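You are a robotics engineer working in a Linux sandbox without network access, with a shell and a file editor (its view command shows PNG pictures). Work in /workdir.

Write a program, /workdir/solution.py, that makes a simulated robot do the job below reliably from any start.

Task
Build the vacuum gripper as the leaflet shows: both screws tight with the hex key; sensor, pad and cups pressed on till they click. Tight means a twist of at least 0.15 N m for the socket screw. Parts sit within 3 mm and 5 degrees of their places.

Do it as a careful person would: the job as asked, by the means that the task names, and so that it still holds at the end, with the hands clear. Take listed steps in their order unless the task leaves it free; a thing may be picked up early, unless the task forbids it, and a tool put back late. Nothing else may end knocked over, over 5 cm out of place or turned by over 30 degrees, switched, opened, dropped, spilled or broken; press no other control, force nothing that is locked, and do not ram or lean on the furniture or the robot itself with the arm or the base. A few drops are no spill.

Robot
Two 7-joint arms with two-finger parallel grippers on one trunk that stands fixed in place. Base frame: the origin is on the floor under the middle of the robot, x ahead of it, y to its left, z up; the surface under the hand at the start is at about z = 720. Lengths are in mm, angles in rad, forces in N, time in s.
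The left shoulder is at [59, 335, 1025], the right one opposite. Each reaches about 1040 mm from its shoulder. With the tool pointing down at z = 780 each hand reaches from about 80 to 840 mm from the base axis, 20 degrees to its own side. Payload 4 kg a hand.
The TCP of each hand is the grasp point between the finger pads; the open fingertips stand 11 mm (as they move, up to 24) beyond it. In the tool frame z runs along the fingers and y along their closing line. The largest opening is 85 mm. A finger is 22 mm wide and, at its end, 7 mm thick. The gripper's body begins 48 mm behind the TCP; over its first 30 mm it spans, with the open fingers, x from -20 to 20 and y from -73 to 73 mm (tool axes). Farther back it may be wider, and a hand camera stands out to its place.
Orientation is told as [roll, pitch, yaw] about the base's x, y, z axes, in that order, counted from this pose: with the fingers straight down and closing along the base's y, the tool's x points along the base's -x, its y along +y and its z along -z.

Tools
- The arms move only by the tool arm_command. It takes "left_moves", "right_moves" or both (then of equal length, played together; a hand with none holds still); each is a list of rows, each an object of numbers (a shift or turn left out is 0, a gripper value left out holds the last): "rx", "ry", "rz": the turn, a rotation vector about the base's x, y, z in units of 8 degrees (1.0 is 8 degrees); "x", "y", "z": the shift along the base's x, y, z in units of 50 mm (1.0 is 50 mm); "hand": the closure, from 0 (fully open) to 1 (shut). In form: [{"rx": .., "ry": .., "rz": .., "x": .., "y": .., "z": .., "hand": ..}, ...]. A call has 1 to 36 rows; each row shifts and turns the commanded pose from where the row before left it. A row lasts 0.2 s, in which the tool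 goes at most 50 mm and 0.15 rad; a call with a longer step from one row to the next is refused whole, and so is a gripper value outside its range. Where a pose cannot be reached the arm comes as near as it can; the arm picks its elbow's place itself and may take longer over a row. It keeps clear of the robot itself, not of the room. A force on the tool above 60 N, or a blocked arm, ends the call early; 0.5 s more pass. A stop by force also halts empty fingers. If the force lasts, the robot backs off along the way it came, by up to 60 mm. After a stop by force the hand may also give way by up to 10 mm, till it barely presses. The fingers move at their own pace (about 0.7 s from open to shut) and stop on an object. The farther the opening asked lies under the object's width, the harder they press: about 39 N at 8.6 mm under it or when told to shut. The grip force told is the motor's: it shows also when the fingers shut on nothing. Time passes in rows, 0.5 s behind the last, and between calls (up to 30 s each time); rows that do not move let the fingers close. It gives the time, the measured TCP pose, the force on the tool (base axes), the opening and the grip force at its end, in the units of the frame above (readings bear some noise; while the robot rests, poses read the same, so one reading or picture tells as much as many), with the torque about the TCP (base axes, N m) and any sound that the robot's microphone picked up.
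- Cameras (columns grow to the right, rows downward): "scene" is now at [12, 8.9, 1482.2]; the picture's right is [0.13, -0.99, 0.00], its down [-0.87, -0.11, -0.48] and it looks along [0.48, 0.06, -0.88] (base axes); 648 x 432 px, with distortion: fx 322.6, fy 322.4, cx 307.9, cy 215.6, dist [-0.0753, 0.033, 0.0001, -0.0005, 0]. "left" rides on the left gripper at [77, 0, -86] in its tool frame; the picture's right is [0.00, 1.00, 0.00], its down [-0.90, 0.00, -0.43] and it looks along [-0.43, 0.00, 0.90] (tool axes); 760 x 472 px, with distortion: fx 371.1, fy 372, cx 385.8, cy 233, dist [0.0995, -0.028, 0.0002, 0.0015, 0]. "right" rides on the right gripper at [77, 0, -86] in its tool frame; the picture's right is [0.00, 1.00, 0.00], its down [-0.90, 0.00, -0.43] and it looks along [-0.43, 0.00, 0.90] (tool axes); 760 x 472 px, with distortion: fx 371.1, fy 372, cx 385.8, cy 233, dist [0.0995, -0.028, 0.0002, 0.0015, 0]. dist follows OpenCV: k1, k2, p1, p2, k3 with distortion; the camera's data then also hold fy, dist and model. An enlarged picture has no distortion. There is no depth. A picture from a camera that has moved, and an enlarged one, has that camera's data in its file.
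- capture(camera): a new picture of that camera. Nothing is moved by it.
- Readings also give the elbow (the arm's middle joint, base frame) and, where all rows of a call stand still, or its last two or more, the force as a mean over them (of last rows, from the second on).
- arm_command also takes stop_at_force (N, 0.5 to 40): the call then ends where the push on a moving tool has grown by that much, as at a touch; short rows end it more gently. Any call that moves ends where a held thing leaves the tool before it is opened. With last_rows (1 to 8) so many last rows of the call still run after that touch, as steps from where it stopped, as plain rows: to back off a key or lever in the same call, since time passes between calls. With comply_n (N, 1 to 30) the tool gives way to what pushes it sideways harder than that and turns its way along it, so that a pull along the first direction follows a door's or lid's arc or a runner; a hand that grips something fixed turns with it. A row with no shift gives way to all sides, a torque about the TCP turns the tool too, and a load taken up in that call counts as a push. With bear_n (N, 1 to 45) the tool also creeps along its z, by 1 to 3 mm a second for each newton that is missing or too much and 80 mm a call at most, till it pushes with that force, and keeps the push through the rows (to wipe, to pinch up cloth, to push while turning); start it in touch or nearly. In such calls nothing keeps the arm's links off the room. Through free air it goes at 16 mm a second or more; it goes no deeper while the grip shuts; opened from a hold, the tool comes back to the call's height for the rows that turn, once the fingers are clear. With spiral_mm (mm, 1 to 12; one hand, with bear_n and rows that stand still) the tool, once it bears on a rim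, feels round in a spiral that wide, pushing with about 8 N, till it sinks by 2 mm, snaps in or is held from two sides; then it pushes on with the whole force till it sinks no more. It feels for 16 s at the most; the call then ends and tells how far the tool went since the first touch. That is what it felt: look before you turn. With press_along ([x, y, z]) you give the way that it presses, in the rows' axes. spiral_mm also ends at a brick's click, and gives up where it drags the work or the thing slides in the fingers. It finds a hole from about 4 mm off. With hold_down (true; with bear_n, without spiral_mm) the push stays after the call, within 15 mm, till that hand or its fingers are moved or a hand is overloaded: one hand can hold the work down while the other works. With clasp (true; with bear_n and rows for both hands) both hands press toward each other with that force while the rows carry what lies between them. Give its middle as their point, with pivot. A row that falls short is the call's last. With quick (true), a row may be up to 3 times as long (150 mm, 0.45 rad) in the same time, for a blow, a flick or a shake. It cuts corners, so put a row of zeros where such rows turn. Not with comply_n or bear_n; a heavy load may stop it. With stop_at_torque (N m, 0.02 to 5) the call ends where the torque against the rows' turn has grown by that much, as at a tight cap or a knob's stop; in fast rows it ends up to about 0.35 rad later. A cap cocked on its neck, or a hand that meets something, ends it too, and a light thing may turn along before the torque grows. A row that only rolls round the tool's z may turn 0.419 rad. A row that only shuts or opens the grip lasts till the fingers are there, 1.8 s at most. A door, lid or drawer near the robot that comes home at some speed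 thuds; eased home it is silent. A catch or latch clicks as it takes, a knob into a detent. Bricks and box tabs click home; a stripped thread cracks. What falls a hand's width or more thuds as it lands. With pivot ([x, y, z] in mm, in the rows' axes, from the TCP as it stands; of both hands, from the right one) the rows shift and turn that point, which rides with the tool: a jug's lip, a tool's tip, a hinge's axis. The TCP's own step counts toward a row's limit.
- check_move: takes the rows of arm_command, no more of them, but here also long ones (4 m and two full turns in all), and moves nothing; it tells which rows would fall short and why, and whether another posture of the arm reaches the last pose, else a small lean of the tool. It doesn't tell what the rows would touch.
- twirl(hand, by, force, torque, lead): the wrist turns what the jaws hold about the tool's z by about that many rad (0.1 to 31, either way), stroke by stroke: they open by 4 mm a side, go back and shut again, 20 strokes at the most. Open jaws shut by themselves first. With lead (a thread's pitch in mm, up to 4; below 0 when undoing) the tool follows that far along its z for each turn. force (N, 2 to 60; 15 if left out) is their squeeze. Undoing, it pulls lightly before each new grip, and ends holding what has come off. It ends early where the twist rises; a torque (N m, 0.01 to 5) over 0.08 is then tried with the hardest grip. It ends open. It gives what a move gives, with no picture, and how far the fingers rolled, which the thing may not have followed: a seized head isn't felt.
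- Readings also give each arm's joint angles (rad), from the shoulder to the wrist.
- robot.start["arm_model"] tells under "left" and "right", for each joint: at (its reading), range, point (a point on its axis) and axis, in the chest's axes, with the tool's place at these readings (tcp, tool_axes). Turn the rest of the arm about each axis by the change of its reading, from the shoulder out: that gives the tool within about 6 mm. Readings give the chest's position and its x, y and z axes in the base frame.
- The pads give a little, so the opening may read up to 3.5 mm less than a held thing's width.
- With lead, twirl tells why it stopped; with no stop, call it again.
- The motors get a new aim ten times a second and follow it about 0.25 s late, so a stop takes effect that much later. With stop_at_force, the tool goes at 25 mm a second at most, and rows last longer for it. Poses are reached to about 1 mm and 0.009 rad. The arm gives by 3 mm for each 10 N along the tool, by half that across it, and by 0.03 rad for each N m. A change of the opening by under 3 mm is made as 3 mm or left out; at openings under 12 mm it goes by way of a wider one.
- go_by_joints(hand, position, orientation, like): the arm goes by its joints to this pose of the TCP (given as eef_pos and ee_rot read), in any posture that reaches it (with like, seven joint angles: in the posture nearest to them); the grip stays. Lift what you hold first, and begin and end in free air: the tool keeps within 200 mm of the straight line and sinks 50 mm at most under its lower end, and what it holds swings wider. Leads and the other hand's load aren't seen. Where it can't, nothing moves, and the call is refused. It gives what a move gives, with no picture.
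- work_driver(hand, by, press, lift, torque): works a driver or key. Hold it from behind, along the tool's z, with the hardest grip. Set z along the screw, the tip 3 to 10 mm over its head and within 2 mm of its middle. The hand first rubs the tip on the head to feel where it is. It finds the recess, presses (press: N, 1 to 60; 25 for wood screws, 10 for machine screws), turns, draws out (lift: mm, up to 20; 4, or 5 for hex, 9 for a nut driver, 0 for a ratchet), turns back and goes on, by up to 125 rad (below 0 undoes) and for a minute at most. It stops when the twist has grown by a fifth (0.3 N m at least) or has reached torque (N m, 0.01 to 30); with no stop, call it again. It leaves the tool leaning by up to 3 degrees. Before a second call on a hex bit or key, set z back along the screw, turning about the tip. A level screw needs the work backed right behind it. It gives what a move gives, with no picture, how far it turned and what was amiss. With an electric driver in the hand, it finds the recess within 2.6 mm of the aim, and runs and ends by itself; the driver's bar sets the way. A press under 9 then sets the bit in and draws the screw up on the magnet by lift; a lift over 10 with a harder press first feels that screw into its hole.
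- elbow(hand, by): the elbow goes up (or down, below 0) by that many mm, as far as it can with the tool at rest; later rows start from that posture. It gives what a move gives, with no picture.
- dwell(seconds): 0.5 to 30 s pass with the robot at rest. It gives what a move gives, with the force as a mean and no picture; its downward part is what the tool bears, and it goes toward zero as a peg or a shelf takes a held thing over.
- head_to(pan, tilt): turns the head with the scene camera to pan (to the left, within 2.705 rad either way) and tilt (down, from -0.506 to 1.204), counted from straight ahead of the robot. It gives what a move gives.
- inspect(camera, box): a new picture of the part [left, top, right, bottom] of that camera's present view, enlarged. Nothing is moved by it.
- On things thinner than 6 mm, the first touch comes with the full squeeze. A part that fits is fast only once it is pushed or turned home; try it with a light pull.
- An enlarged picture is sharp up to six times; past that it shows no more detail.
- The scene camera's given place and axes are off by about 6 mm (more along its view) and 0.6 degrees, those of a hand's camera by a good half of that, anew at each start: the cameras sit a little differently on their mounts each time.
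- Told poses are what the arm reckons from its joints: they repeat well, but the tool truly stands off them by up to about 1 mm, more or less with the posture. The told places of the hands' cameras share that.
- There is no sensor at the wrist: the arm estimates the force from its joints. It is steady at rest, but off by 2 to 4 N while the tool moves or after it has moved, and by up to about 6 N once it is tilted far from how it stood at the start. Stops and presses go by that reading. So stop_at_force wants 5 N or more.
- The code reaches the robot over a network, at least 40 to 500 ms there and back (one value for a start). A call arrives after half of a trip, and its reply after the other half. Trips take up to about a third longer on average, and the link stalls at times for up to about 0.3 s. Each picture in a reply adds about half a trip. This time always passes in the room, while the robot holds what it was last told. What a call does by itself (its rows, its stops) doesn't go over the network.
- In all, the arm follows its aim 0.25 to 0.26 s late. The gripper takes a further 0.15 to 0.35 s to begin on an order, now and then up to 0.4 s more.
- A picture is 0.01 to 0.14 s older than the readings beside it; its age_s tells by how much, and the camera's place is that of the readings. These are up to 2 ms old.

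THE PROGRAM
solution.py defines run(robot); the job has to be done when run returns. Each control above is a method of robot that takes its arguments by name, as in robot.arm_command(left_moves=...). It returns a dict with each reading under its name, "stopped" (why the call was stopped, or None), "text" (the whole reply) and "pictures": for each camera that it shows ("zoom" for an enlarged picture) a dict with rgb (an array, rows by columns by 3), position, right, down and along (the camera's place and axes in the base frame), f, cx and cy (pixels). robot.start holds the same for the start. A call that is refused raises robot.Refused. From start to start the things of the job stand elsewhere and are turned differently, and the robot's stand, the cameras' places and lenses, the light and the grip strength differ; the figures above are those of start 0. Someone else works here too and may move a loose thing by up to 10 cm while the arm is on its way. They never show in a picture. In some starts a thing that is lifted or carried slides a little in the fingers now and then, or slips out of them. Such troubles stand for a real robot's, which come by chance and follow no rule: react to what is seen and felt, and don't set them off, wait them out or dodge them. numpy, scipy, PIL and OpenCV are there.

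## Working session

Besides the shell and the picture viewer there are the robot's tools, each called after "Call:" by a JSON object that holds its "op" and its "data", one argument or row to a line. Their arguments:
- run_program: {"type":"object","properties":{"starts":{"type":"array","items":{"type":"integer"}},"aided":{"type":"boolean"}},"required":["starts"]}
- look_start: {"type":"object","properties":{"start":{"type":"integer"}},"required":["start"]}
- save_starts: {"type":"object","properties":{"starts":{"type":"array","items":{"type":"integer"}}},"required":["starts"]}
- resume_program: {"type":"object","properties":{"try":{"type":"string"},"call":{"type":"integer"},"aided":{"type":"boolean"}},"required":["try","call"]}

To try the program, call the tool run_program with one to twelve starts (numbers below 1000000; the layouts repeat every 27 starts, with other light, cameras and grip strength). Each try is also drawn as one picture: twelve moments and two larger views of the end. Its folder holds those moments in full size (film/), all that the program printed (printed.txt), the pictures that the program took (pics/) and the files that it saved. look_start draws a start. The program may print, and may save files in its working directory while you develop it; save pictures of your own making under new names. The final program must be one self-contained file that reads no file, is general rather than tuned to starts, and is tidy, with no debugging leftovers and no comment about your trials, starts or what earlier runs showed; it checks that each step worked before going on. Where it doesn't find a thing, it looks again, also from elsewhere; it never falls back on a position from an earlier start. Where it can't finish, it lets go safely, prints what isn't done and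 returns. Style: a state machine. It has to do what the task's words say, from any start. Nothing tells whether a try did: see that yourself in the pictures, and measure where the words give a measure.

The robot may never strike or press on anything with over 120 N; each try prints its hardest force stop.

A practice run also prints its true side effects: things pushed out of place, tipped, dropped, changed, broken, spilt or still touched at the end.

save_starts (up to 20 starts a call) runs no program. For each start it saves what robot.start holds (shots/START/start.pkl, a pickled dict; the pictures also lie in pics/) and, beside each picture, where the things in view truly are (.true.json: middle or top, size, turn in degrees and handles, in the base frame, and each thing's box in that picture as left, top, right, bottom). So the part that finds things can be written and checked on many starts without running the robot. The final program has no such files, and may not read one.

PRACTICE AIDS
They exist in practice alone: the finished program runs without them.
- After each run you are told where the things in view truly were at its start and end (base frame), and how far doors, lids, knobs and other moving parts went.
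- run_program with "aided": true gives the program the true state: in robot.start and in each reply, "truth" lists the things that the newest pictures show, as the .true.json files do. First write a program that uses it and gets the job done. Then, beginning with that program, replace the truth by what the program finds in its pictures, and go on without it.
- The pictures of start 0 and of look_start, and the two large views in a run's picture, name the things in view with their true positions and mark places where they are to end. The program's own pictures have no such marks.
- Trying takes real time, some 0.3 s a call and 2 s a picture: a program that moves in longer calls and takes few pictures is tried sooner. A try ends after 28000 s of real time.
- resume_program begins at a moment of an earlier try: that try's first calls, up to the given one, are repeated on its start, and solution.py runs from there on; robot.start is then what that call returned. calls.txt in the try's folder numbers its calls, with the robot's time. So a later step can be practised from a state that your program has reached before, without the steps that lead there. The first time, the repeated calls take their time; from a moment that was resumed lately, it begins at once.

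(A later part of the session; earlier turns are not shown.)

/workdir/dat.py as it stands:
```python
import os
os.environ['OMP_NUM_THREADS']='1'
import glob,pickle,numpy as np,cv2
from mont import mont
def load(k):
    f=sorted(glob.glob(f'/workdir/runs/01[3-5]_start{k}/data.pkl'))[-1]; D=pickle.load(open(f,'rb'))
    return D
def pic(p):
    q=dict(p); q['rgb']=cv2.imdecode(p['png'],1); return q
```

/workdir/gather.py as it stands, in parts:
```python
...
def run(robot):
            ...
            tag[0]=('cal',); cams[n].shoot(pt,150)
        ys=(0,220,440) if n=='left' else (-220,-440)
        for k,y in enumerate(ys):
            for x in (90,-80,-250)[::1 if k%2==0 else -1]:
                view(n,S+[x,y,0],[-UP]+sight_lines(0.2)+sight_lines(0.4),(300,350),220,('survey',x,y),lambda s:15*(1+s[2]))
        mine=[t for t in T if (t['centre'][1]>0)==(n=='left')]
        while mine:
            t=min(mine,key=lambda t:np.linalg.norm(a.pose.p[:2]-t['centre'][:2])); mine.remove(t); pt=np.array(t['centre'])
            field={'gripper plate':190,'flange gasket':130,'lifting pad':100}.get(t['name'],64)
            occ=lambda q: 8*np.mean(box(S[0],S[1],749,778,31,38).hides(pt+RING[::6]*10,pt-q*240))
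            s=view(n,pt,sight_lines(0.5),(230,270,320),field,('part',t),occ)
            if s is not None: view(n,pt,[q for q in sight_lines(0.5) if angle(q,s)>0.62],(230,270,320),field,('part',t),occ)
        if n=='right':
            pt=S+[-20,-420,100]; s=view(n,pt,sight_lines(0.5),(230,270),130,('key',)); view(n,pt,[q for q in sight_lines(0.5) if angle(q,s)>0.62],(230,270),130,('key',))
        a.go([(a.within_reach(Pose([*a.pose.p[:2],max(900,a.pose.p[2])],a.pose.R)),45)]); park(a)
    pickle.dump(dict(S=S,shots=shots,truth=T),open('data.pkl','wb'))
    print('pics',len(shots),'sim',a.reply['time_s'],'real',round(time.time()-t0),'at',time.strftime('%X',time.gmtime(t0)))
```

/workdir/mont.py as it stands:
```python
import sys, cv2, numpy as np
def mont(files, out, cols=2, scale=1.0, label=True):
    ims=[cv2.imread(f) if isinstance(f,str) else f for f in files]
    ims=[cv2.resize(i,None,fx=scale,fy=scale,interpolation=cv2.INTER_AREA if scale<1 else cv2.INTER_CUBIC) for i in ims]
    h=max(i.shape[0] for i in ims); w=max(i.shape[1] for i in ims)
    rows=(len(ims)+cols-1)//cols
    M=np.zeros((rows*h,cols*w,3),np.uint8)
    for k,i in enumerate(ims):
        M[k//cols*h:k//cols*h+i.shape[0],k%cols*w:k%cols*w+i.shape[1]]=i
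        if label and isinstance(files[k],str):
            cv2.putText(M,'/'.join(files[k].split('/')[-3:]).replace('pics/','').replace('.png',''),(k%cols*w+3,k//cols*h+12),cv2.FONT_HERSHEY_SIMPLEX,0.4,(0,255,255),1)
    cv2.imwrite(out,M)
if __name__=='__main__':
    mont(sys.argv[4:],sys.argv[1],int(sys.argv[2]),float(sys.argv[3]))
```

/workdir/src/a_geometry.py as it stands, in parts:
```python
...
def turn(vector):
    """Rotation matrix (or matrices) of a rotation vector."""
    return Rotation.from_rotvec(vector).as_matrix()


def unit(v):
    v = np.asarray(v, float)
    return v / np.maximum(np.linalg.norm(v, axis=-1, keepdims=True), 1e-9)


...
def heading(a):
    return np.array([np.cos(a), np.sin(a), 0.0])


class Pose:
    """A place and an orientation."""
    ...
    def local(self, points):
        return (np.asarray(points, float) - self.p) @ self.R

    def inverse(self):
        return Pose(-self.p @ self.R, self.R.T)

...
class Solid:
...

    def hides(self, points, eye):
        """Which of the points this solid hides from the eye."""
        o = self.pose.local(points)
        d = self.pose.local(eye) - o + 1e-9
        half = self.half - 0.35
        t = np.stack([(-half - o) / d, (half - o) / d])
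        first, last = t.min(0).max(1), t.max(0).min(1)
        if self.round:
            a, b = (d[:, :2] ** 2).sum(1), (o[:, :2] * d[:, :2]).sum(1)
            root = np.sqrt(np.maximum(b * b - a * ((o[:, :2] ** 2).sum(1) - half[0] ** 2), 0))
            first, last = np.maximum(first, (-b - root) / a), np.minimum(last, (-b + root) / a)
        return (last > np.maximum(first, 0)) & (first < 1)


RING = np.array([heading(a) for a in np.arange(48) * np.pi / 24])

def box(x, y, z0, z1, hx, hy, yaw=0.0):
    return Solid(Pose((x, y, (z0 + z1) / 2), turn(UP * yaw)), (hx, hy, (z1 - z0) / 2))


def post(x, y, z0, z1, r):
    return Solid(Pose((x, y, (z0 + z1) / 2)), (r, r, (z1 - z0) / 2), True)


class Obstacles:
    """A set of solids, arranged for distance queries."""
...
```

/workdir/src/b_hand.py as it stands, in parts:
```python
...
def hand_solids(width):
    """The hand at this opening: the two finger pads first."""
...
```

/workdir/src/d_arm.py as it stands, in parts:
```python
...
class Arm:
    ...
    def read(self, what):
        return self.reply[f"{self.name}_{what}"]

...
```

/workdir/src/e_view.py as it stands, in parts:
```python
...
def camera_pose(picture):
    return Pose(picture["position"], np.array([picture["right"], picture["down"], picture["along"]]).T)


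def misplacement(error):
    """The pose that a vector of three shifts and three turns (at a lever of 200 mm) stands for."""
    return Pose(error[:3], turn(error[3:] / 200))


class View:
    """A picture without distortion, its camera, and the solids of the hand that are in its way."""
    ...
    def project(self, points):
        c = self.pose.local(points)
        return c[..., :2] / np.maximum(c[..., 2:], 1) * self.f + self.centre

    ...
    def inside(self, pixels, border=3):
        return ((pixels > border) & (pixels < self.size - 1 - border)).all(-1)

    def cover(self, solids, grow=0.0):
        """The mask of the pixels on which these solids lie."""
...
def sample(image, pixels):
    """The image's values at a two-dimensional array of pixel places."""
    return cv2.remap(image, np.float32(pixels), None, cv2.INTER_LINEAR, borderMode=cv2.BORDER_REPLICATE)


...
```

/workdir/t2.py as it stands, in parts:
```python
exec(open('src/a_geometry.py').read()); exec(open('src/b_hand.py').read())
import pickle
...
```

View /workdir/v/a.png

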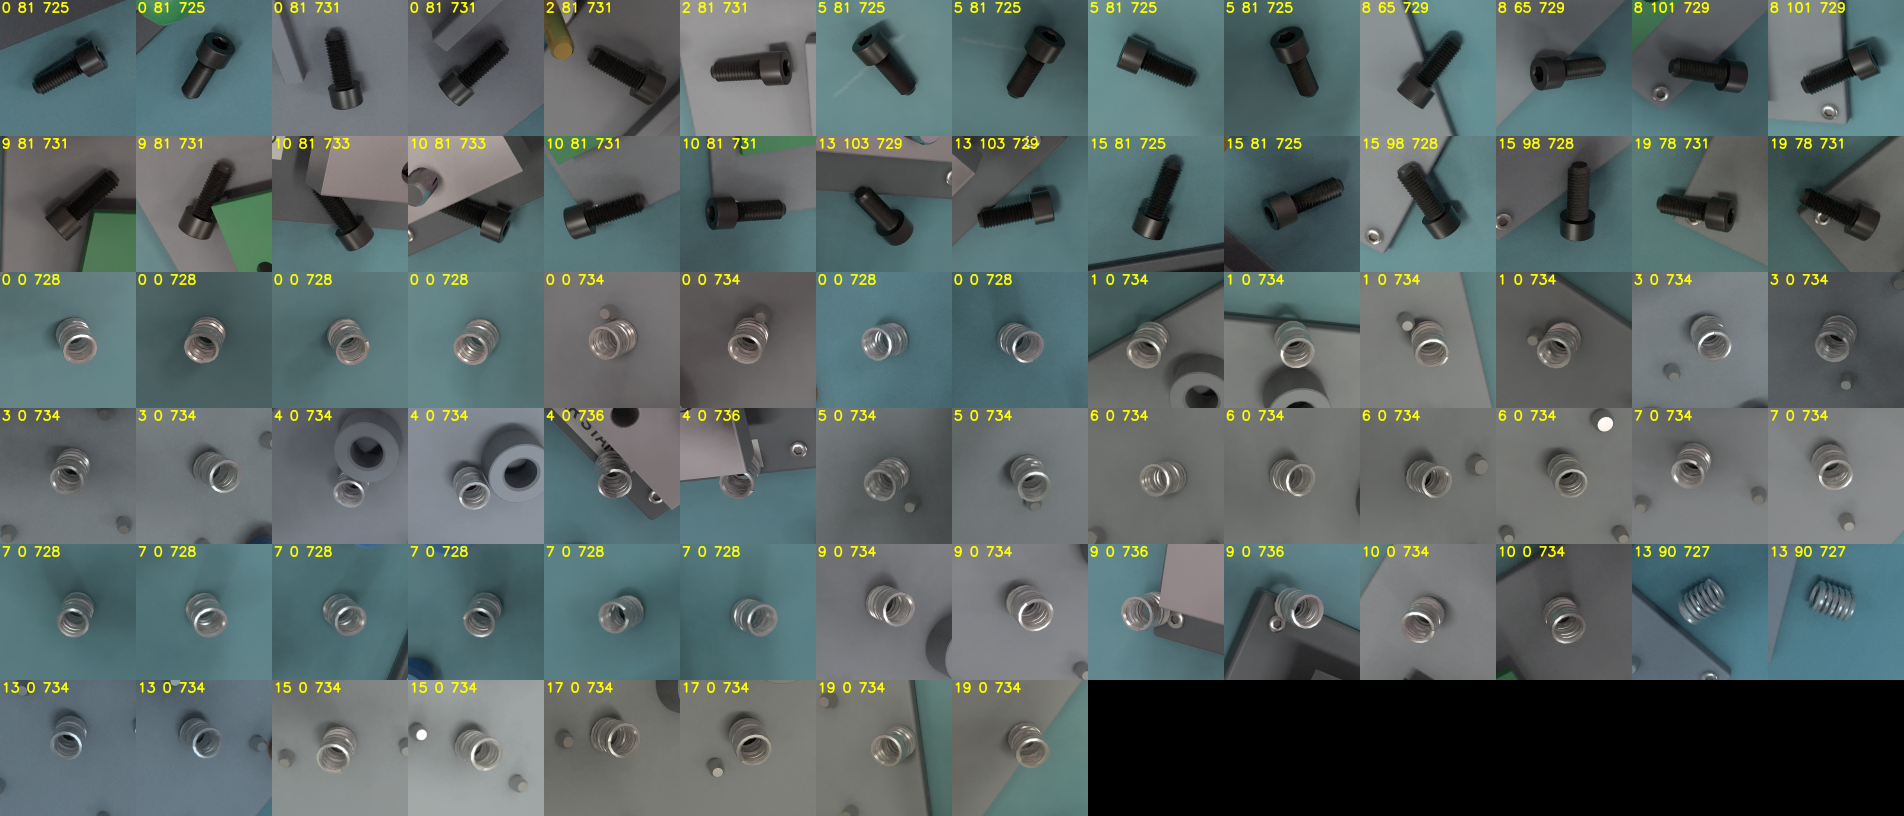

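```bash
cd /workdir && python3 - <<'EOF'
s=open('src/a_geometry.py').read()
a=s.index("    def hides(self, points, eye):"); b=s.index("RING = np.array")
s=s[:a].rstrip()+"\n\n\n"+s[b:]
s=s.rstrip()+'''

    def hide(self, points, eye):
        """Which of the points the solids hide from the eye."""
        o = (points[None] - self.p[:, None]) @ self.R
        d = (eye - self.p[:, None]) @ self.R - o + 1e-9
        half = np.maximum(self.half[:, None] - 0.3, 0.01)
        t0, t1 = (-half - o) / d, (half - o) / d
        first, last = np.minimum(t0, t1).max(2), np.maximum(t0, t1).min(2)
        a, b = (d[..., :2] ** 2).sum(2), (o[..., :2] * d[..., :2]).sum(2)
        root = np.sqrt(np.maximum(b * b - a * ((o[..., :2] ** 2).sum(2) - half[..., 0] ** 2), 0))
        first = np.where(self.round[:, None], np.maximum(first, (-b - root) / a), first)
        last = np.where(self.round[:, None], np.minimum(last, (-b + root) / a), last)
        return ((last > np.maximum(first, 0)) & (first < 1)).any(0)


'''
open('src/a_geometry.py','w').write(s)
EOF
cat > src/c_shapes.py <<'EOF'
# ---------------------------------------------------------------------------------------------
# The things. Each has its own frame: z is up once it is mounted, and starts at its underside.
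# ---------------------------------------------------------------------------------------------

def circle(x, y, z, r, count=None):
    """Points and tangents of a level circle."""
    a = np.linspace(0, 2 * np.pi, count or int(np.clip(4 * r, 14, 48)), endpoint=False)
    c, s, o = np.cos(a), np.sin(a), 0 * a
    return np.stack([x + r * c, y + r * s, z + o, -s, c, o], 1)


def line(a, b, count=10):
    """Points and tangents of a straight edge."""
    a, b = np.array(a, float), np.array(b, float)
    t = (np.arange(count)[:, None] + 0.5) / count
    return np.hstack([a + t * (b - a), np.tile(unit(b - a), (count, 1))])


def rectangle(z, hx, hy, count=14):
    corners = [(hx, hy, z), (-hx, hy, z), (-hx, -hy, z), (hx, -hy, z)]
    return np.vstack([line(corners[i - 1], corners[i], count) for i in range(4)])


class Shape:
    """A thing's solids, its sharp edges, and its round flanks as (x, y, r0, z0, r1, z1)."""

    def __init__(self, solids, edges, flanks=(), coloured=None):
        self.solids, self.edges, self.flanks = solids, np.vstack(edges), flanks
        self.coloured = solids if coloured is None else coloured
        self.body = Obstacles(solids)
        self.middle = np.array([0, 0, self.body.high[:, 2].max() / 2])
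        self.radius = max(np.linalg.norm(s.corners() - self.middle, axis=1).max() for s in solids)

    def outline(self, eye):
        """Points and tangents of the edges that are seen from the eye (given in the thing's frame)."""
        edges = [self.edges]
        for x, y, r0, z0, r1, z1 in self.flanks:
            cos = (r0 + (r1 - r0) * (eye[2] - z0) / (z1 - z0)) / np.hypot(eye[0] - x, eye[1] - y)
            if abs(cos) < 1:
                for side in (1, -1):
                    out = heading(np.arctan2(eye[1] - y, eye[0] - x) + side * np.arccos(cos))
                    edges.append(line([x, y, z0] + r0 * out, [x, y, z1] + r1 * out, int(min(2 + (z1 - z0) / 2, 10))))
        edges = np.vstack(edges)
        return edges[~self.body.hide(edges[:, :3], eye)]


def lathe(profile, rims, coloured=slice(None)):
    """A round thing from its profile and its sharp rims, both as (radius, z) from below."""
    flanks = [(0, 0, *a, *b) for a, b in zip(profile, profile[1:]) if b[1] > a[1]]
    solids = []
    for _, _, r0, z0, r1, z1 in flanks:
        ticks = np.linspace(0, 1, int(np.ceil(abs(r1 - r0) / 1.7)) + 1 + (r0 == r1))
        solids += [post(0, 0, z0 + a * (z1 - z0), z0 + b * (z1 - z0), r0 + (r1 - r0) * (a + b) / 2 - abs(r1 - r0) * (b - a) / 4)
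                   for a, b in zip(ticks, ticks[1:])]
    return Shape(solids, [circle(0, 0, z, r) for r, z in rims], [f for f in flanks if f[5] - f[3] > 1.5], solids[coloured])


CORNERS = [(1, 1), (1, -1), (-1, 1), (-1, -1)]
STEMS = [(50.0 * a, 50.0 * b) for a, b in CORNERS]
SCREW_HOLES = [(21.0, 0.0), (-21.0, 0.0)]
SENSOR_HOLE = (0.0, -53.0)


def flange_holes(z):
    return [circle(x, y, z, 4.5) for x, y in SCREW_HOLES] + [circle(0, 27, z, 3.5), circle(0, -27, z, 5)]


STAND = Shape(
    [box(0, 0, 0, 8, 50, 60), post(0, 0, 8, 29, 22), box(0, 0, 29, 45, 31, 38),
     post(0, 27, 45, 57, 3), post(0, -27, 45, 57, 4.5)],
    [rectangle(45, 31, 38), rectangle(7.6, 49.6, 59.6, 10), circle(0, 27, 57, 2), circle(0, -27, 57, 3.5)]
    + [circle(x, y, 45, 4.15, 20) for x, y in SCREW_HOLES] + [circle(40.7 * a, 50.6 * b, 9, 3.4) for a, b in CORNERS],
    [(0, 27, 3, 46, 3, 55), (0, -27, 4.5, 46, 4.5, 55)])

EOF
cat > src/f_fit.py <<'EOF'
# ---------------------------------------------------------------------------------------------
# Fitting a thing's edges to pictures
# ---------------------------------------------------------------------------------------------

def seen_edges(view, shape, pose, blind):
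    """The shape's edges in the view: points in the room, their pixels, and their normals in the picture."""
    edges = shape.outline(pose.local(view.pose.p))
    points = pose(edges[:, :3])
    pixels = view.project(points)
    along = unit(view.project(points + 0.1 * edges[:, 3:] @ pose.R.T) - pixels)
    keep = view.inside(pixels)
    keep[keep] = ~blind[tuple(np.int32(pixels[keep].T[::-1] + 0.5))]
    return points[keep], pixels[keep], along[keep, ::-1] * [-1, 1]


def nearest_edges(tone, pixels, normals, span):
    """For each pixel: how far along its normal the picture's edge lies, and how clear that edge is (0 to 1)."""
    steps = np.arange(-np.ceil(span) - 1.5, np.ceil(span) + 1.6, 0.5)
    across = pixels[:, None] + normals[:, None] * steps[:, None]
    along = (normals[:, ::-1] * [-1, 1])[:, None]
    left, middle, right = (sample(tone, across + k * along) for k in (-1.5, 0, 1.5))
    profile = (left + middle + right) / 3
    slope = np.linalg.norm(profile[:, 2:] - profile[:, :-2], axis=2)
    slant = np.linalg.norm(left - right, axis=2)[:, 1:-1] / 3
    peak = (slope[:, 1:-1] >= slope[:, 2:]) & (slope[:, 1:-1] > slope[:, :-2])
    clear = np.clip(slope - slant, 0, None)[:, 1:-1] * peak
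    best = (np.sqrt(clear) * np.exp(-0.5 * (steps[2:-2] / span) ** 2)).argmax(1)
    row = np.arange(len(best))
    a, b, c = slope[row, best], slope[row, best + 1], slope[row, best + 2]
    offset = steps[best + 2] + 0.5 * np.clip(0.5 * (a - c) / (a - 2 * b + c - 1e-6), -1, 1)
    return offset, np.clip((clear[row, best] - 0.06) / 0.2, 0, 1)


def fit(shape, pose, shots, spans, slack, frame=np.eye(3), error=None):
    """Moves the pose till the shape's edges lie on those in the shots, which are (view, tone, blind mask).

    spans: how far (mm) edges are looked for, round by round. slack: how far the pose may be off,
    as three shifts and three turns along the frame's axes. If a camera error is given, it is
    fitted too, in place. Returns the pose, the share of its edges that were found, and their number.
    """
    slack = np.r_[slack, [4.0] * 6] if error is not None else np.array(slack, float)
    moved = np.zeros(len(slack))
    found = count = 0
    for span in [*spans, None]:
        middle = pose(shape.middle)
        rows, offsets, weights = [np.zeros((0, len(slack)))], [[]], [[]]
        for view, tone, blind in shots:
            points, pixels, normals = seen_edges(view, shape, pose, blind)
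            if len(points) == 0:
                continue
            scale = view.scale(middle)
            offset, clear = nearest_edges(tone, pixels, normals, max((span or 0.4) * scale, 1.5))
            if span is None:
                found += (clear * (abs(offset) < max(0.4 * scale, 1.0))).sum()
                count += len(points)
                continue
            c = view.pose.local(points)
            n = np.c_[normals, -(normals * c[:, :2]).sum(1) / c[:, 2]] * (view.f / scale) / c[:, 2:]
            room = n @ view.pose.R.T
            columns = [room @ frame, np.cross(points - middle, room) @ frame]
            rows.append(np.hstack(columns + ([] if error is None else [-n, np.cross(n, c) / 200])))
            offsets.append(offset / scale)
            weights.append(clear)
        if span is None:
            return pose, found / max(count, 1), count
        J, r, clear = np.vstack(rows) * slack, np.concatenate(offsets), np.concatenate(weights)
        step = np.zeros(len(slack))
        for _ in range(4):
            w = clear / (1 + ((r - J @ step) / (0.1 + span / 3)) ** 2) / (0.4 + span / 3) ** 2
            step = np.linalg.solve(J.T @ (w[:, None] * J) + np.eye(len(slack)), J.T @ (w * r) - moved)
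        moved += step
        step = step * slack
        R = turn(frame @ step[3:6]) @ pose.R
        pose = Pose(middle + frame @ step[:3] - R @ shape.middle, R)
        if error is not None:
            error += step[6:]
            for view, _, _ in shots:
                view.pose = view.told @ misplacement(error)


def edge_directions(tone, blur):
    """Two maps that tell the direction of edges (as a doubled angle), with strong and faint ones alike."""
    gx, gy = cv2.Sobel(tone, cv2.CV_32F, 1, 0, scale=1 / 8), cv2.Sobel(tone, cv2.CV_32F, 0, 1, scale=1 / 8)
    xx, yy, xy = (gx * gx).sum(2), (gy * gy).sum(2), (gx * gy).sum(2)
    return [cv2.GaussianBlur(m / (xx + yy + 0.06), (0, 0), blur) for m in (xx - yy, 2 * xy)]


def guesses(shape, shots, middle, attitudes, radius, height, tints=None):
    """Tries the shape in each attitude all round the given middle; gives (score, pose), the best first."""
    cell = max(0.7, shape.radius / 45)
    ticks = np.arange(-radius, radius + 0.1, max(cell * 1.3, radius / 16))
    grid = np.stack(np.meshgrid(ticks, ticks, np.arange(-height, height + 0.1, 2.2 * cell)), -1).reshape(-1, 3)
    half = int((shape.radius + 4) / cell)
    wide = half + int(np.hypot(radius * 1.42, height) / cell) + 2
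    scores = np.zeros((len(attitudes), len(grid)))
    for i, (view, tone, blind) in enumerate(shots):
        zoom, centre = view.scale(middle) * cell, view.project(middle)
        patch = centre + zoom * np.stack(np.meshgrid(*[np.arange(-wide, wide + 1)] * 2), -1)
        open_ = view.inside(patch, 0) & (sample(np.float32(blind), patch) < 0.5)
        maps = edge_directions(tone, zoom) + [tints[i] if tints else 0 * tone[..., 0]]
        maps = [np.float32(sample(m, patch) * open_) for m in maps]
        shifts = ((view.project(middle + grid) - centre) / zoom + wide - half)[:, None]
        for k, R in enumerate(attitudes):
            pose = Pose(middle - R @ shape.middle, R)
            _, pixels, normals = seen_edges(view, shape, pose, np.zeros_like(blind))
            at = tuple(np.clip(np.int32((pixels - centre) / zoom + half + 0.5), 0, 2 * half).T[::-1])
            kernels = np.zeros((3, 2 * half + 1, 2 * half + 1), np.float32)
            np.add.at(kernels[0], at, (normals[:, 0] ** 2 - normals[:, 1] ** 2) / max(len(pixels), 1))
            np.add.at(kernels[1], at, 2 * normals[:, 0] * normals[:, 1] / max(len(pixels), 1))
            if tints:
                for solid in shape.coloured:
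                    corners = (view.project(pose(solid.corners())) - centre) / zoom + half
                    cv2.fillConvexPoly(kernels[2], cv2.convexHull(np.int32(corners * 4)), 1, shift=2)
                rim = cv2.dilate(kernels[2], np.ones((7, 7))) - kernels[2]
                kernels[2] = 0.6 * (kernels[2] / kernels[2].sum() - rim / rim.sum())
            match = sum(cv2.matchTemplate(m, kernel, cv2.TM_CCORR) for m, kernel in zip(maps, kernels) if kernel.any())
            if len(pixels):
                scores[k] += sample(match, shifts)[:, 0] / len(shots)
    best = [(s.max(), Pose(middle + grid[s.argmax()] - R @ shape.middle, R)) for s, R in zip(scores, attitudes)]
    return sorted(best, key=lambda guess: -guess[0])


EOF
cat >> dat.py <<'EOF'
import json,time
for _f in sorted(glob.glob('/workdir/src/*.py')): exec(compile(open(_f).read(),_f,'exec'))
K=[0,1,2,3,4,5,6,7,8,9,10,13,15,17,19]
def mkview(p,err=np.zeros(6),shrink=1):
    hand=[s.moved(Pose(*p['tool'])) for s in hand_solids(round(p['opening']))[:8]] if 'tool' in p else []
    return View(pic(p),err,hand,shrink)
def draw(view,shape,pose,blind=None,im=None,col=(0,255,255),gam=0.7,up=1):
    if im is None: im=cv2.resize((255*(view.rgb[...,::-1]/255)**gam).astype(np.uint8),None,fx=up,fy=up,interpolation=cv2.INTER_CUBIC)
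    if shape is not None:
        for u in seen_edges(view,shape,pose,np.zeros(view.rgb.shape[:2],bool) if blind is None else blind)[1]:
            u=(u+0.5)*up-0.5; cv2.circle(im,(int(u[0]*16),int(u[1]*16)),14,col,-1,cv2.LINE_AA,4)
    return im
def txt(im,s,sc=0.6): cv2.putText(im,s,(3,int(24*sc)),0,sc,(0,255,255),1 if sc<0.8 else 2); return im
EOF
cat > t3.py <<'EOF'
from dat import *
out={};ims=[]
for k in K:
    D=load(k); out[k]={}
    for h in ('left','right'):
        t0=time.time()
        V=[mkview(p) for p in D['shots'] if p['tag'][0]=='cal' and p['hand']==h]
        shots=[(v,v.tone,v.cover(v.hand,2)) for v in V]
        # each view's own guess
        G=[guesses(STAND,[s],D['S']+STAND.middle,[np.eye(3)],22,0)[0] for s in shots]
        err=np.zeros(6); P=Pose(np.median([g[1].p for g in G],0))
        P,sc,n=fit(STAND,P,shots,[7,6,5,4,3,2,1.5,1,0.7,0.5,0.5],[10,10,0,0,0,0.05],error=err)
        out[k][h]=(P.p,P.R,err.copy())
        print(k,h,np.round(P.p,2),round(np.degrees(P.yaw),2),np.round(err,2),round(sc,2),[round(fit(STAND,P,[s],[],[0]*6)[1],2) for s in shots],np.round(np.std([g[1].p[:2] for g in G],0),1),round(time.time()-t0,1))
        if k in(2,19): ims.append(draw(V[1],STAND,P))
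pickle.dump(out,open('cal.pkl','wb')); mont(ims,'v/a.png',2,1)
EOF
python3 t3.py
```

```text
0 left [644.89 -30.47 720.  ] 0.32 [-2.83  0.86  1.98  0.74  0.98 -1.38] 0.79 [np.float32(0.82), np.float32(0.85), np.float32(0.55), np.float32(0.96), np.float32(0.77)] [1.8 1. ] 0.6
0 right [645.09 -30.68 720.  ] 0.05 [-1.35 -1.26 -5.98 -1.3   1.17 -0.3 ] 0.84 [np.float32(0.78), np.float32(0.94), np.float32(0.72), np.float32(0.92), np.float32(0.83)] [1.2 1. ] 0.5
1 left [593.62  20.61 720.  ] -0.03 [ 2.55 -0.03  2.47 -0.21 -1.15 -0.01] 0.85 [np.float32(0.73), np.float32(0.86), np.float32(0.87), np.float32(0.9), np.float32(0.88)] [1.2 1.2] 0.5
1 right [594.56  19.76 720.  ] 0.09 [-5.3  -0.24 -3.32  0.57  0.37  1.51] 0.88 [np.float32(0.83), np.float32(0.9), np.float32(0.92), np.float32(0.9), np.float32(0.85)] [3.8 3.4] 0.5
2 left [595.16  19.99 720.  ] -0.36 [ 3.21  0.41 -4.04 -0.32  0.23  1.01] 0.78 [np.float32(0.71), np.float32(0.76), np.float32(0.83), np.float32(0.8), np.float32(0.79)] [2.8 2.4] 0.5
2 right [595.21  18.86 720.  ] -0.69 [-0.75 -1.44  1.28 -0.37  0.07  2.34] 0.83 [np.float32(0.77), np.float32(0.85), np.float32(0.82), np.float32(0.91), np.float32(0.83)] [1.2 1.2] 0.5
3 left [595.26 -79.9  720.  ] 0.35 [-3.91  0.79  2.56  0.32  1.   -1.91] 0.85 [np.float32(0.7), np.float32(0.87), np.float32(0.86), np.float32(0.95), np.float32(0.87)] [2.9 1.8] 0.5
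3 right [593.78 -80.7  720.  ] -0.18 [ 3.29  3.19 -6.77 -0.57 -0.18  0.28] 0.88 [np.float32(0.83), np.float32(0.9), np.float32(0.94), np.float32(0.89), np.float32(0.81)] [2.9 2.4] 0.5
4 left [594.37 -30.78 720.  ] 0.27 [ -1.31   0.72 -17.44   2.06   0.6   -1.1 ] 0.86 [np.float32(0.89), np.float32(0.81), np.float32(0.86), np.float32(0.87), np.float32(0.87)] [2.4 2.4] 0.5
4 right [594.3  -29.68 720.  ] 0.06 [ 0.92  0.68  4.29 -0.42 -0.01  0.14] 0.89 [np.float32(0.76), np.float32(0.96), np.float32(0.97), np.float32(0.89), np.float32(0.88)] [1.9 1.2] 0.5
5 left [595.07  69.1  720.  ] -0.48 [-0.04 -1.78  3.79 -0.27 -2.13  1.98] 0.77 [np.float32(0.79), np.float32(0.78), np.float32(0.74), np.float32(0.86), np.float32(0.69)] [2.4 1.8] 0.5
5 right [594.83  69.85 720.  ] -0.38 [-1.78  2.75 -0.86  0.75  0.07  0.77] 0.81 [np.float32(0.9), np.float32(0.87), np.float32(0.67), np.float32(0.8), np.float32(0.82)] [2.4 2.4] 0.5
6 left [ 643.79 -131.09  720.  ] -0.0 [-0.89  1.19 -7.32  0.84 -0.68  1.02] 0.87 [np.float32(0.86), np.float32(0.91), np.float32(0.84), np.float32(0.9), np.float32(0.83)] [2.1 1.5] 0.5
6 right [ 644.35 -131.34  720.  ] -0.24 [ 2.71  0.24  0.17  0.71 -1.05  0.56] 0.8 [np.float32(0.56), np.float32(0.83), np.float32(0.9), np.float32(0.8), np.float32(0.93)] [1.2 1.2] 0.5
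7 left [595.05 -29.11 720.  ] -0.15 [ 2.31  5.25 -1.26  0.49  0.32 -0.53] 0.87 [np.float32(0.8), np.float32(0.86), np.float32(0.88), np.float32(0.91), np.float32(0.89)] [3.6 4.9] 0.5
7 right [594.75 -30.44 720.  ] -0.02 [-2.2   0.54 -7.28  1.   -0.1   0.45] 0.85 [np.float32(0.82), np.float32(0.91), np.float32(0.88), np.float32(0.83), np.float32(0.8)] [2.1 1.8] 0.5
8 left [594.55 -29.54 720.  ] -0.02 [-0.61 -3.4   3.35  0.02 -0.59  0.99] 0.87 [np.float32(0.86), np.float32(0.84), np.float32(0.84), np.float32(0.92), np.float32(0.87)] [2.1 2.9] 0.5
8 right [594.04 -29.85 720.  ] 0.13 [-1.09  0.22 -1.45  0.78  0.2  -0.23] 0.82 [np.float32(0.55), np.float32(0.95), np.float32(0.87), np.float32(0.88), np.float32(0.86)] [1.2 1. ] 0.5
9 left [644.89 -30.01 720.  ] -0.04 [ 1.18  0.31  6.79 -0.31 -0.64  0.2 ] 0.8 [np.float32(0.61), np.float32(0.83), np.float32(0.86), np.float32(0.87), np.float32(0.85)] [1.2 1.2] 0.5
9 right [645.01 -30.67 720.  ] -0.05 [-3.01  0.82  4.18 -0.75 -0.99 -1.08] 0.86 [np.float32(0.82), np.float32(0.93), np.float32(0.88), np.float32(0.84), np.float32(0.83)] [4.5 4. ] 0.5
10 left [594.71  20.62 720.  ] 0.07 [-4.61  3.17 -2.56 -0.1  -0.72 -0.4 ] 0.77 [np.float32(0.79), np.float32(0.86), np.float32(0.39), np.float32(0.92), np.float32(0.86)] [5.5 4.4] 0.5
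10 right [594.07  20.04 720.  ] 0.06 [ 0.69 -1.34 -0.4   1.14  1.37  0.11] 0.89 [np.float32(0.89), np.float32(0.91), np.float32(0.9), np.float32(0.9), np.float32(0.86)] [2.8 3.3] 0.5
13 left [594.47  20.92 720.  ] 0.78 [-2.57  4.66 -7.86 -0.91  2.62 -2.81] 0.76 [np.float32(0.38), np.float32(0.86), np.float32(0.83), np.float32(0.86), np.float32(0.9)] [3.3 3.9] 0.5
13 right [595.04  19.69 720.  ] 0.17 [-0.36 -2.65 -6.59  0.5   2.56 -1.84] 0.78 [np.float32(0.43), np.float32(0.93), np.float32(0.88), np.float32(0.91), np.float32(0.76)] [3.2 3.4] 0.5
15 left [595.11 -79.23 720.  ] -0.19 [ 1.91  0.99  0.68  0.7  -0.91  0.31] 0.8 [np.float32(0.87), np.float32(0.84), np.float32(0.69), np.float32(0.86), np.float32(0.73)] [1. 1.] 0.5
15 right [595.93 -79.56 720.  ] 0.71 [-1.78  1.6   5.43  0.53  1.91 -1.7 ] 0.78 [np.float32(0.67), np.float32(0.75), np.float32(0.75), np.float32(0.92), np.float32(0.82)] [1.8 1.8] 0.5
17 left [646.01 -29.74 720.  ] 0.01 [ 1.79  1.08  7.93 -0.46  0.54  0.  ] 0.85 [np.float32(0.74), np.float32(0.87), np.float32(0.85), np.float32(0.89), np.float32(0.9)] [2.8 4.7] 0.5
17 right [644.17 -30.49 720.  ] -0.21 [ 2.72  4.56 -2.71  0.16  0.65 -1.36] 0.87 [np.float32(0.8), np.float32(0.89), np.float32(0.88), np.float32(0.9), np.float32(0.88)] [4.  3.5] 0.5
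19 left [694.32 -79.86 720.  ] -0.18 [-0.75 -0.3  -4.13 -1.43 -2.06  0.32] 0.87 [np.float32(0.85), np.float32(0.85), np.float32(0.85), np.float32(0.94), np.float32(0.87)] [2.1 2.4] 0.5
19 right [694.46 -80.5  720.  ] -0.14 [ 0.39 -1.6  -0.49  0.39  0.28  0.87] 0.87 [np.float32(0.89), np.float32(0.86), np.float32(0.9), np.float32(0.8), np.float32(0.88)] [1.8 1.8] 0.5
```

```bash
cd /workdir && cat >> dat.py <<'EOF'
CAL=pickle.load(open('/workdir/cal.pkl','rb')) if os.path.exists('/workdir/cal.pkl') else None
def views(D,k,sel,shrink=1): return [mkview(p,CAL[k][p['hand']][2],shrink) for p in D['shots'] if p['hand']!='scene' and sel(p)]
def standpose(k,h): return Pose(*CAL[k][h][:2])
EOF
python3 - <<'EOF'
from dat import *
ims=[]
for k,h,i in ((13,'left',0),(13,'right',0),(10,'left',2),(0,'left',2),(8,'right',0),(4,'left',1)):
    V=views(load(k),k,lambda p:p['tag'][0]=='cal' and p['hand']==h); ims.append(draw(V[i],STAND,standpose(k,h))[:,120:640])
mont(ims,'v/a.png',3,1.1)
EOF
```

```text
(no output)
```

View /workdir/v/a.png

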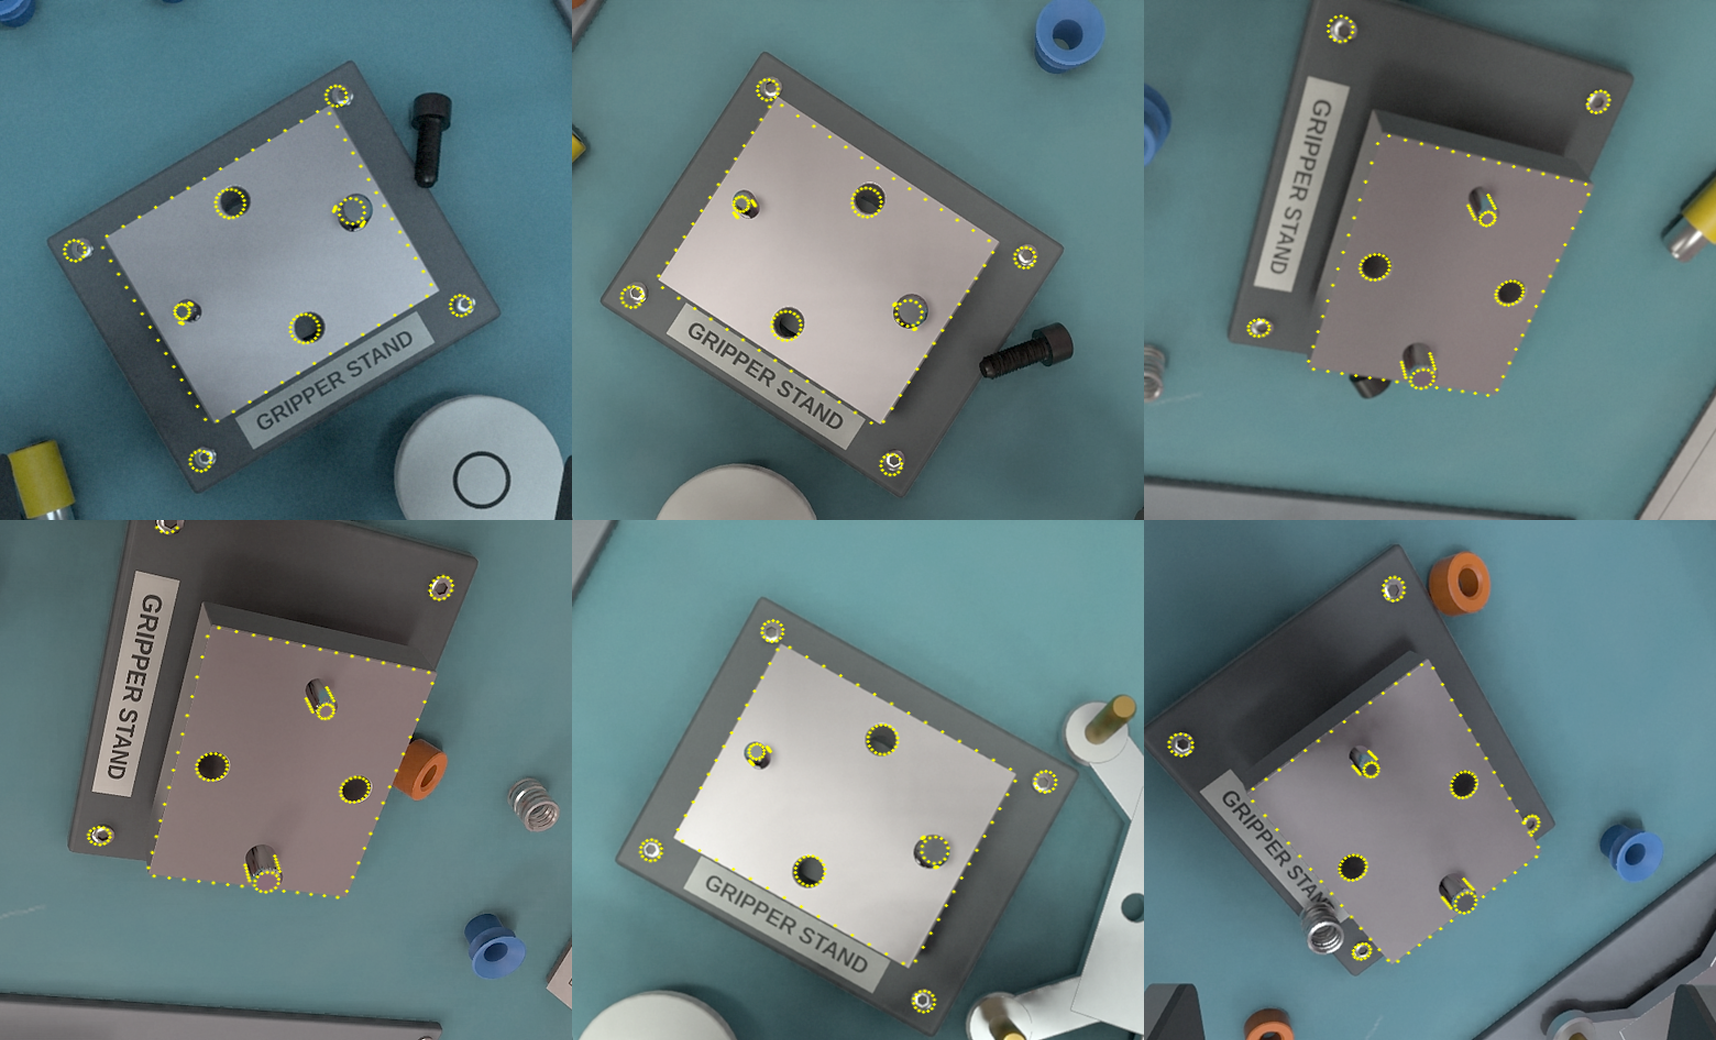

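```bash
cd /workdir && python3 - <<'EOF'
from dat import *
for k in (13,10,0,8,5):
    D=load(k); S=pickle.load(open(f'shots/{k}/start.pkl','rb')); o=[]
    for p in D['shots'][2:30]:
        h=p['hand']; T0=Pose(S[h+'_eef_pos'],Rotation.from_euler('xyz',S[h+'_ee_rot']).as_matrix()@DOWNWARD); M=T0.inverse()@camera_pose(S['pictures'][h])
        o.append(np.linalg.norm((Pose(*p['tool'])@M).p-p['position']))
    print(k,np.round(o,1),[p.get('age_s') for p in D['shots'][2:6]])
print(D['shots'][3].keys())
EOF
head -12 runs/014_start13/calls.txt | cut -c1-150
```

```text
13 [0.6 0.8 0.7 0.5 0.4 0.7 0.8 1.  1.  1.3 0.6 1.2 0.9 0.6 0.8 0.8 1.4 0.8
 1.2 0.6 0.6 0.8 0.8 0.7 1.  1.  0.5 0.7] [0.097, 0.119, 0.112, 0.112]
10 [0.3 0.3 1.1 0.4 0.3 0.5 0.6 0.7 0.9 0.6 0.3 0.6 0.4 0.3 0.6 0.6 0.6 0.5
 0.4 0.4 0.3 0.3 0.9 0.9 1.  0.4 0.8 0.6] [0.029, 0.032, 0.048, 0.037]
0 [1.3 0.1 0.5 0.4 1.2 0.5 0.7 0.9 0.7 0.3 1.2 0.4 0.7 0.9 1.  0.6 0.5 0.5
 0.6 0.6 0.9 0.5 1.1 0.9 0.8 0.4 1.4 0.1] [0.073, 0.092, 0.077, 0.083]
8 [1.  0.9 0.9 0.6 0.6 0.7 1.2 0.5 0.9 0.8 0.5 0.4 1.1 0.7 0.9 1.1 0.6 0.7
 0.5 1.  0.7 0.6 0.6 1.  0.7 0.7 0.6 1. ] [0.042, 0.038, 0.036, 0.034]
5 [0.7 0.5 0.9 1.8 0.3 0.6 1.1 1.  1.1 0.3 1.  0.7 1.1 0.8 0.6 0.7 2.  1.
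 0.9 1.6 0.4 1.3 0.6 0.5 0.7 0.8 0.9 0.6] [0.112, 0.116, 0.113, 0.11]
dict_keys(['position', 'right', 'down', 'along', 'f', 'cx', 'cy', 'age_s', 'png', 'tag', 'hand', 'tool', 'opening', 'q'])
1 5.7 s arm_command
2 11.3 s arm_command
3 11.4 s inspect
4 11.5 s inspect
5 13.8 s arm_command
6 13.8 s inspect
7 17.1 s arm_command
8 17.1 s inspect
9 19.2 s arm_command
10 19.2 s inspect
11 26.1 s arm_command
12 26.1 s inspect
```

```bash
cd /workdir && python3 - <<'EOF'
from dat import *
import matplotlib
EOF
cat > t4.py <<'EOF'
from dat import *
# colour statistics relative to the table
W=700; im=np.full((W,W*2,3),255,np.uint8)
col={'suction cup':(255,0,0),'guide collar':(0,100,255),'cell sensor':(0,200,200),'flange gasket':(0,160,0),'lifting pad':(150,150,150),'socket screw':(0,0,0),'table':(160,160,0),'tray':(200,0,200),'key':(0,255,0),'boss':(0,80,120)}
def put(c,ref,name,n=12):
    c=c[np.random.permutation(len(c))[:n]]; l=np.log(c+6)-np.log(ref+6)
    for r,g,b in l:
        cv2.circle(im,(int(250+(r-g)*180),int(300-(b-g)*180)),1,col[name],-1)
        cv2.circle(im,(int(W+250+(r-g)*180),int(300-g*180)),1,col[name],-1)
for k in K:
    D=load(k)
    for h in('left','right'):
        SV=views(D,k,lambda p:p['hand']==h and p['tag'][0]=='survey',2); S=standpose(k,h)
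        g=np.stack(np.meshgrid(np.arange(-300,-130,7.),np.arange(-500,500,7.),[0.]),-1).reshape(-1,3)
        tr=np.stack(np.meshgrid(np.arange(-100,100,7.),np.r_[np.arange(125,305,7.),np.arange(-260,-230,7.)],[6.]),-1).reshape(-1,3)
        def grab(V,P):
            o=[]
            for v in V:
                u=v.project(P); ok=v.inside(u,10)
                if ok.any(): o.append(sample(v.soft,u[ok][None])[0])
            return np.vstack(o)
        tab=grab(SV,S(g)); ref=np.median(tab,0); t=grab(SV,S(tr))
        print(k,h,np.round(ref),np.round(np.median(t,0)),np.round(np.log(np.median(t,0)+6)-np.log(ref+6),2))
        put(tab,ref,'table',80); put(t,ref,'tray',40)
        for p in D['shots']:
            if p['hand']!=h or p['tag'][0]!='part' or p['tag'][1]['name'] not in col: continue
            T=p['tag'][1]; v=mkview(p,CAL[k][h][2],2); r={'flange gasket':14,'lifting pad':16,'socket screw':2.5}.get(T['name'],6.5)
            u=v.project(T['centre'])+RING[:,:2]*r*v.scale(T['centre'])*np.random.uniform(0.6,1,(48,1))
            if T['name']=='cell sensor': u=v.project(T['centre'])+RING[:,:2]*2*v.scale(T['centre'])
            put(sample(v.soft,u[None])[0],ref,T['name'])
for i in range(-2,6):
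    for o in(0,W):
        cv2.line(im,(o+250+90*i,0),(o+250+90*i,W),(220,220,220)); cv2.putText(im,str(i/2),(o+250+90*i,W-5),0,0.4,(0,0,0))
for i in range(-4,4): cv2.line(im,(0,300-90*i),(2*W,300-90*i),(220,220,220)); cv2.putText(im,str(i/2),(2,300-90*i),0,0.4,(0,0,0))
cv2.imwrite('v/a.png',im)
EOF
python3 t4.py
```

```text
0 left [66. 96. 99.] [90. 87. 87.] [ 0.28 -0.1  -0.12]
0 right [55. 88. 97.] [71. 74. 80.] [ 0.24 -0.16 -0.17]
1 left [61. 94. 93.] [85. 87. 84.] [ 0.3  -0.07 -0.1 ]
1 right [ 71. 104. 101.] [78. 86. 72.] [ 0.09 -0.17 -0.32]
2 left [56. 84. 86.] [84. 84. 83.] [ 0.37 -0.01 -0.03]
2 right [ 65.  97. 101.] [73. 80. 69.] [ 0.1  -0.19 -0.35]
3 left [ 59.  98. 104.] [ 92. 101. 104.] [0.41 0.03 0.  ]
3 right [47. 75. 76.] [66. 68. 68.] [ 0.3  -0.08 -0.11]
4 left [ 67. 108. 122.] [ 96. 104. 114.] [ 0.33 -0.04 -0.06]
4 right [55. 86. 94.] [70. 74. 75.] [ 0.22 -0.14 -0.21]
5 left [54. 88. 91.] [86. 93. 94.] [0.43 0.05 0.02]
5 right [ 66. 100. 101.] [87. 88. 87.] [ 0.26 -0.12 -0.14]
6 left [56. 87. 86.] [83. 84. 82.] [ 0.36 -0.03 -0.05]
6 right [57. 89. 89.] [74. 78. 74.] [ 0.24 -0.13 -0.17]
7 left [ 66. 102. 105.] [91. 93. 94.] [ 0.29 -0.09 -0.11]
7 right [ 58.  95. 101.] [63. 75. 69.] [ 0.07 -0.22 -0.35]
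8 left [ 73. 111. 113.] [106. 107. 106.] [ 0.35 -0.03 -0.06]
8 right [ 65. 106. 110.] [77. 85. 85.] [ 0.15 -0.21 -0.25]
9 left [ 67. 103. 110.] [93. 94. 98.] [ 0.31 -0.08 -0.11]
9 right [65. 94. 95.] [87. 84. 81.] [ 0.26 -0.11 -0.15]
10 left [59. 92. 96.] [92. 96. 97.] [0.41 0.03 0.01]
10 right [59. 89. 92.] [77. 77. 78.] [ 0.25 -0.13 -0.16]
13 left [ 48.  91. 106.] [ 74.  91. 104.] [ 0.39  0.   -0.02]
13 right [60. 94. 97.] [75. 77. 77.] [ 0.2  -0.18 -0.22]
15 left [ 86. 136. 138.] [129. 135. 134.] [ 0.38 -0.01 -0.03]
15 right [ 68. 106. 108.] [93. 92. 92.] [ 0.29 -0.13 -0.15]
17 left [59. 90. 86.] [88. 88. 82.] [ 0.36 -0.02 -0.04]
17 right [57. 87. 88.] [68. 69. 67.] [ 0.16 -0.22 -0.25]
19 left [63. 96. 90.] [84. 84. 77.] [ 0.26 -0.12 -0.14]
19 right [53. 82. 80.] [65. 73. 62.] [ 0.18 -0.1  -0.24]Traceback (most recent call last):
  File "<stdin>", line 2, in <module>
ModuleNotFoundError: No module named 'matplotlib'
```

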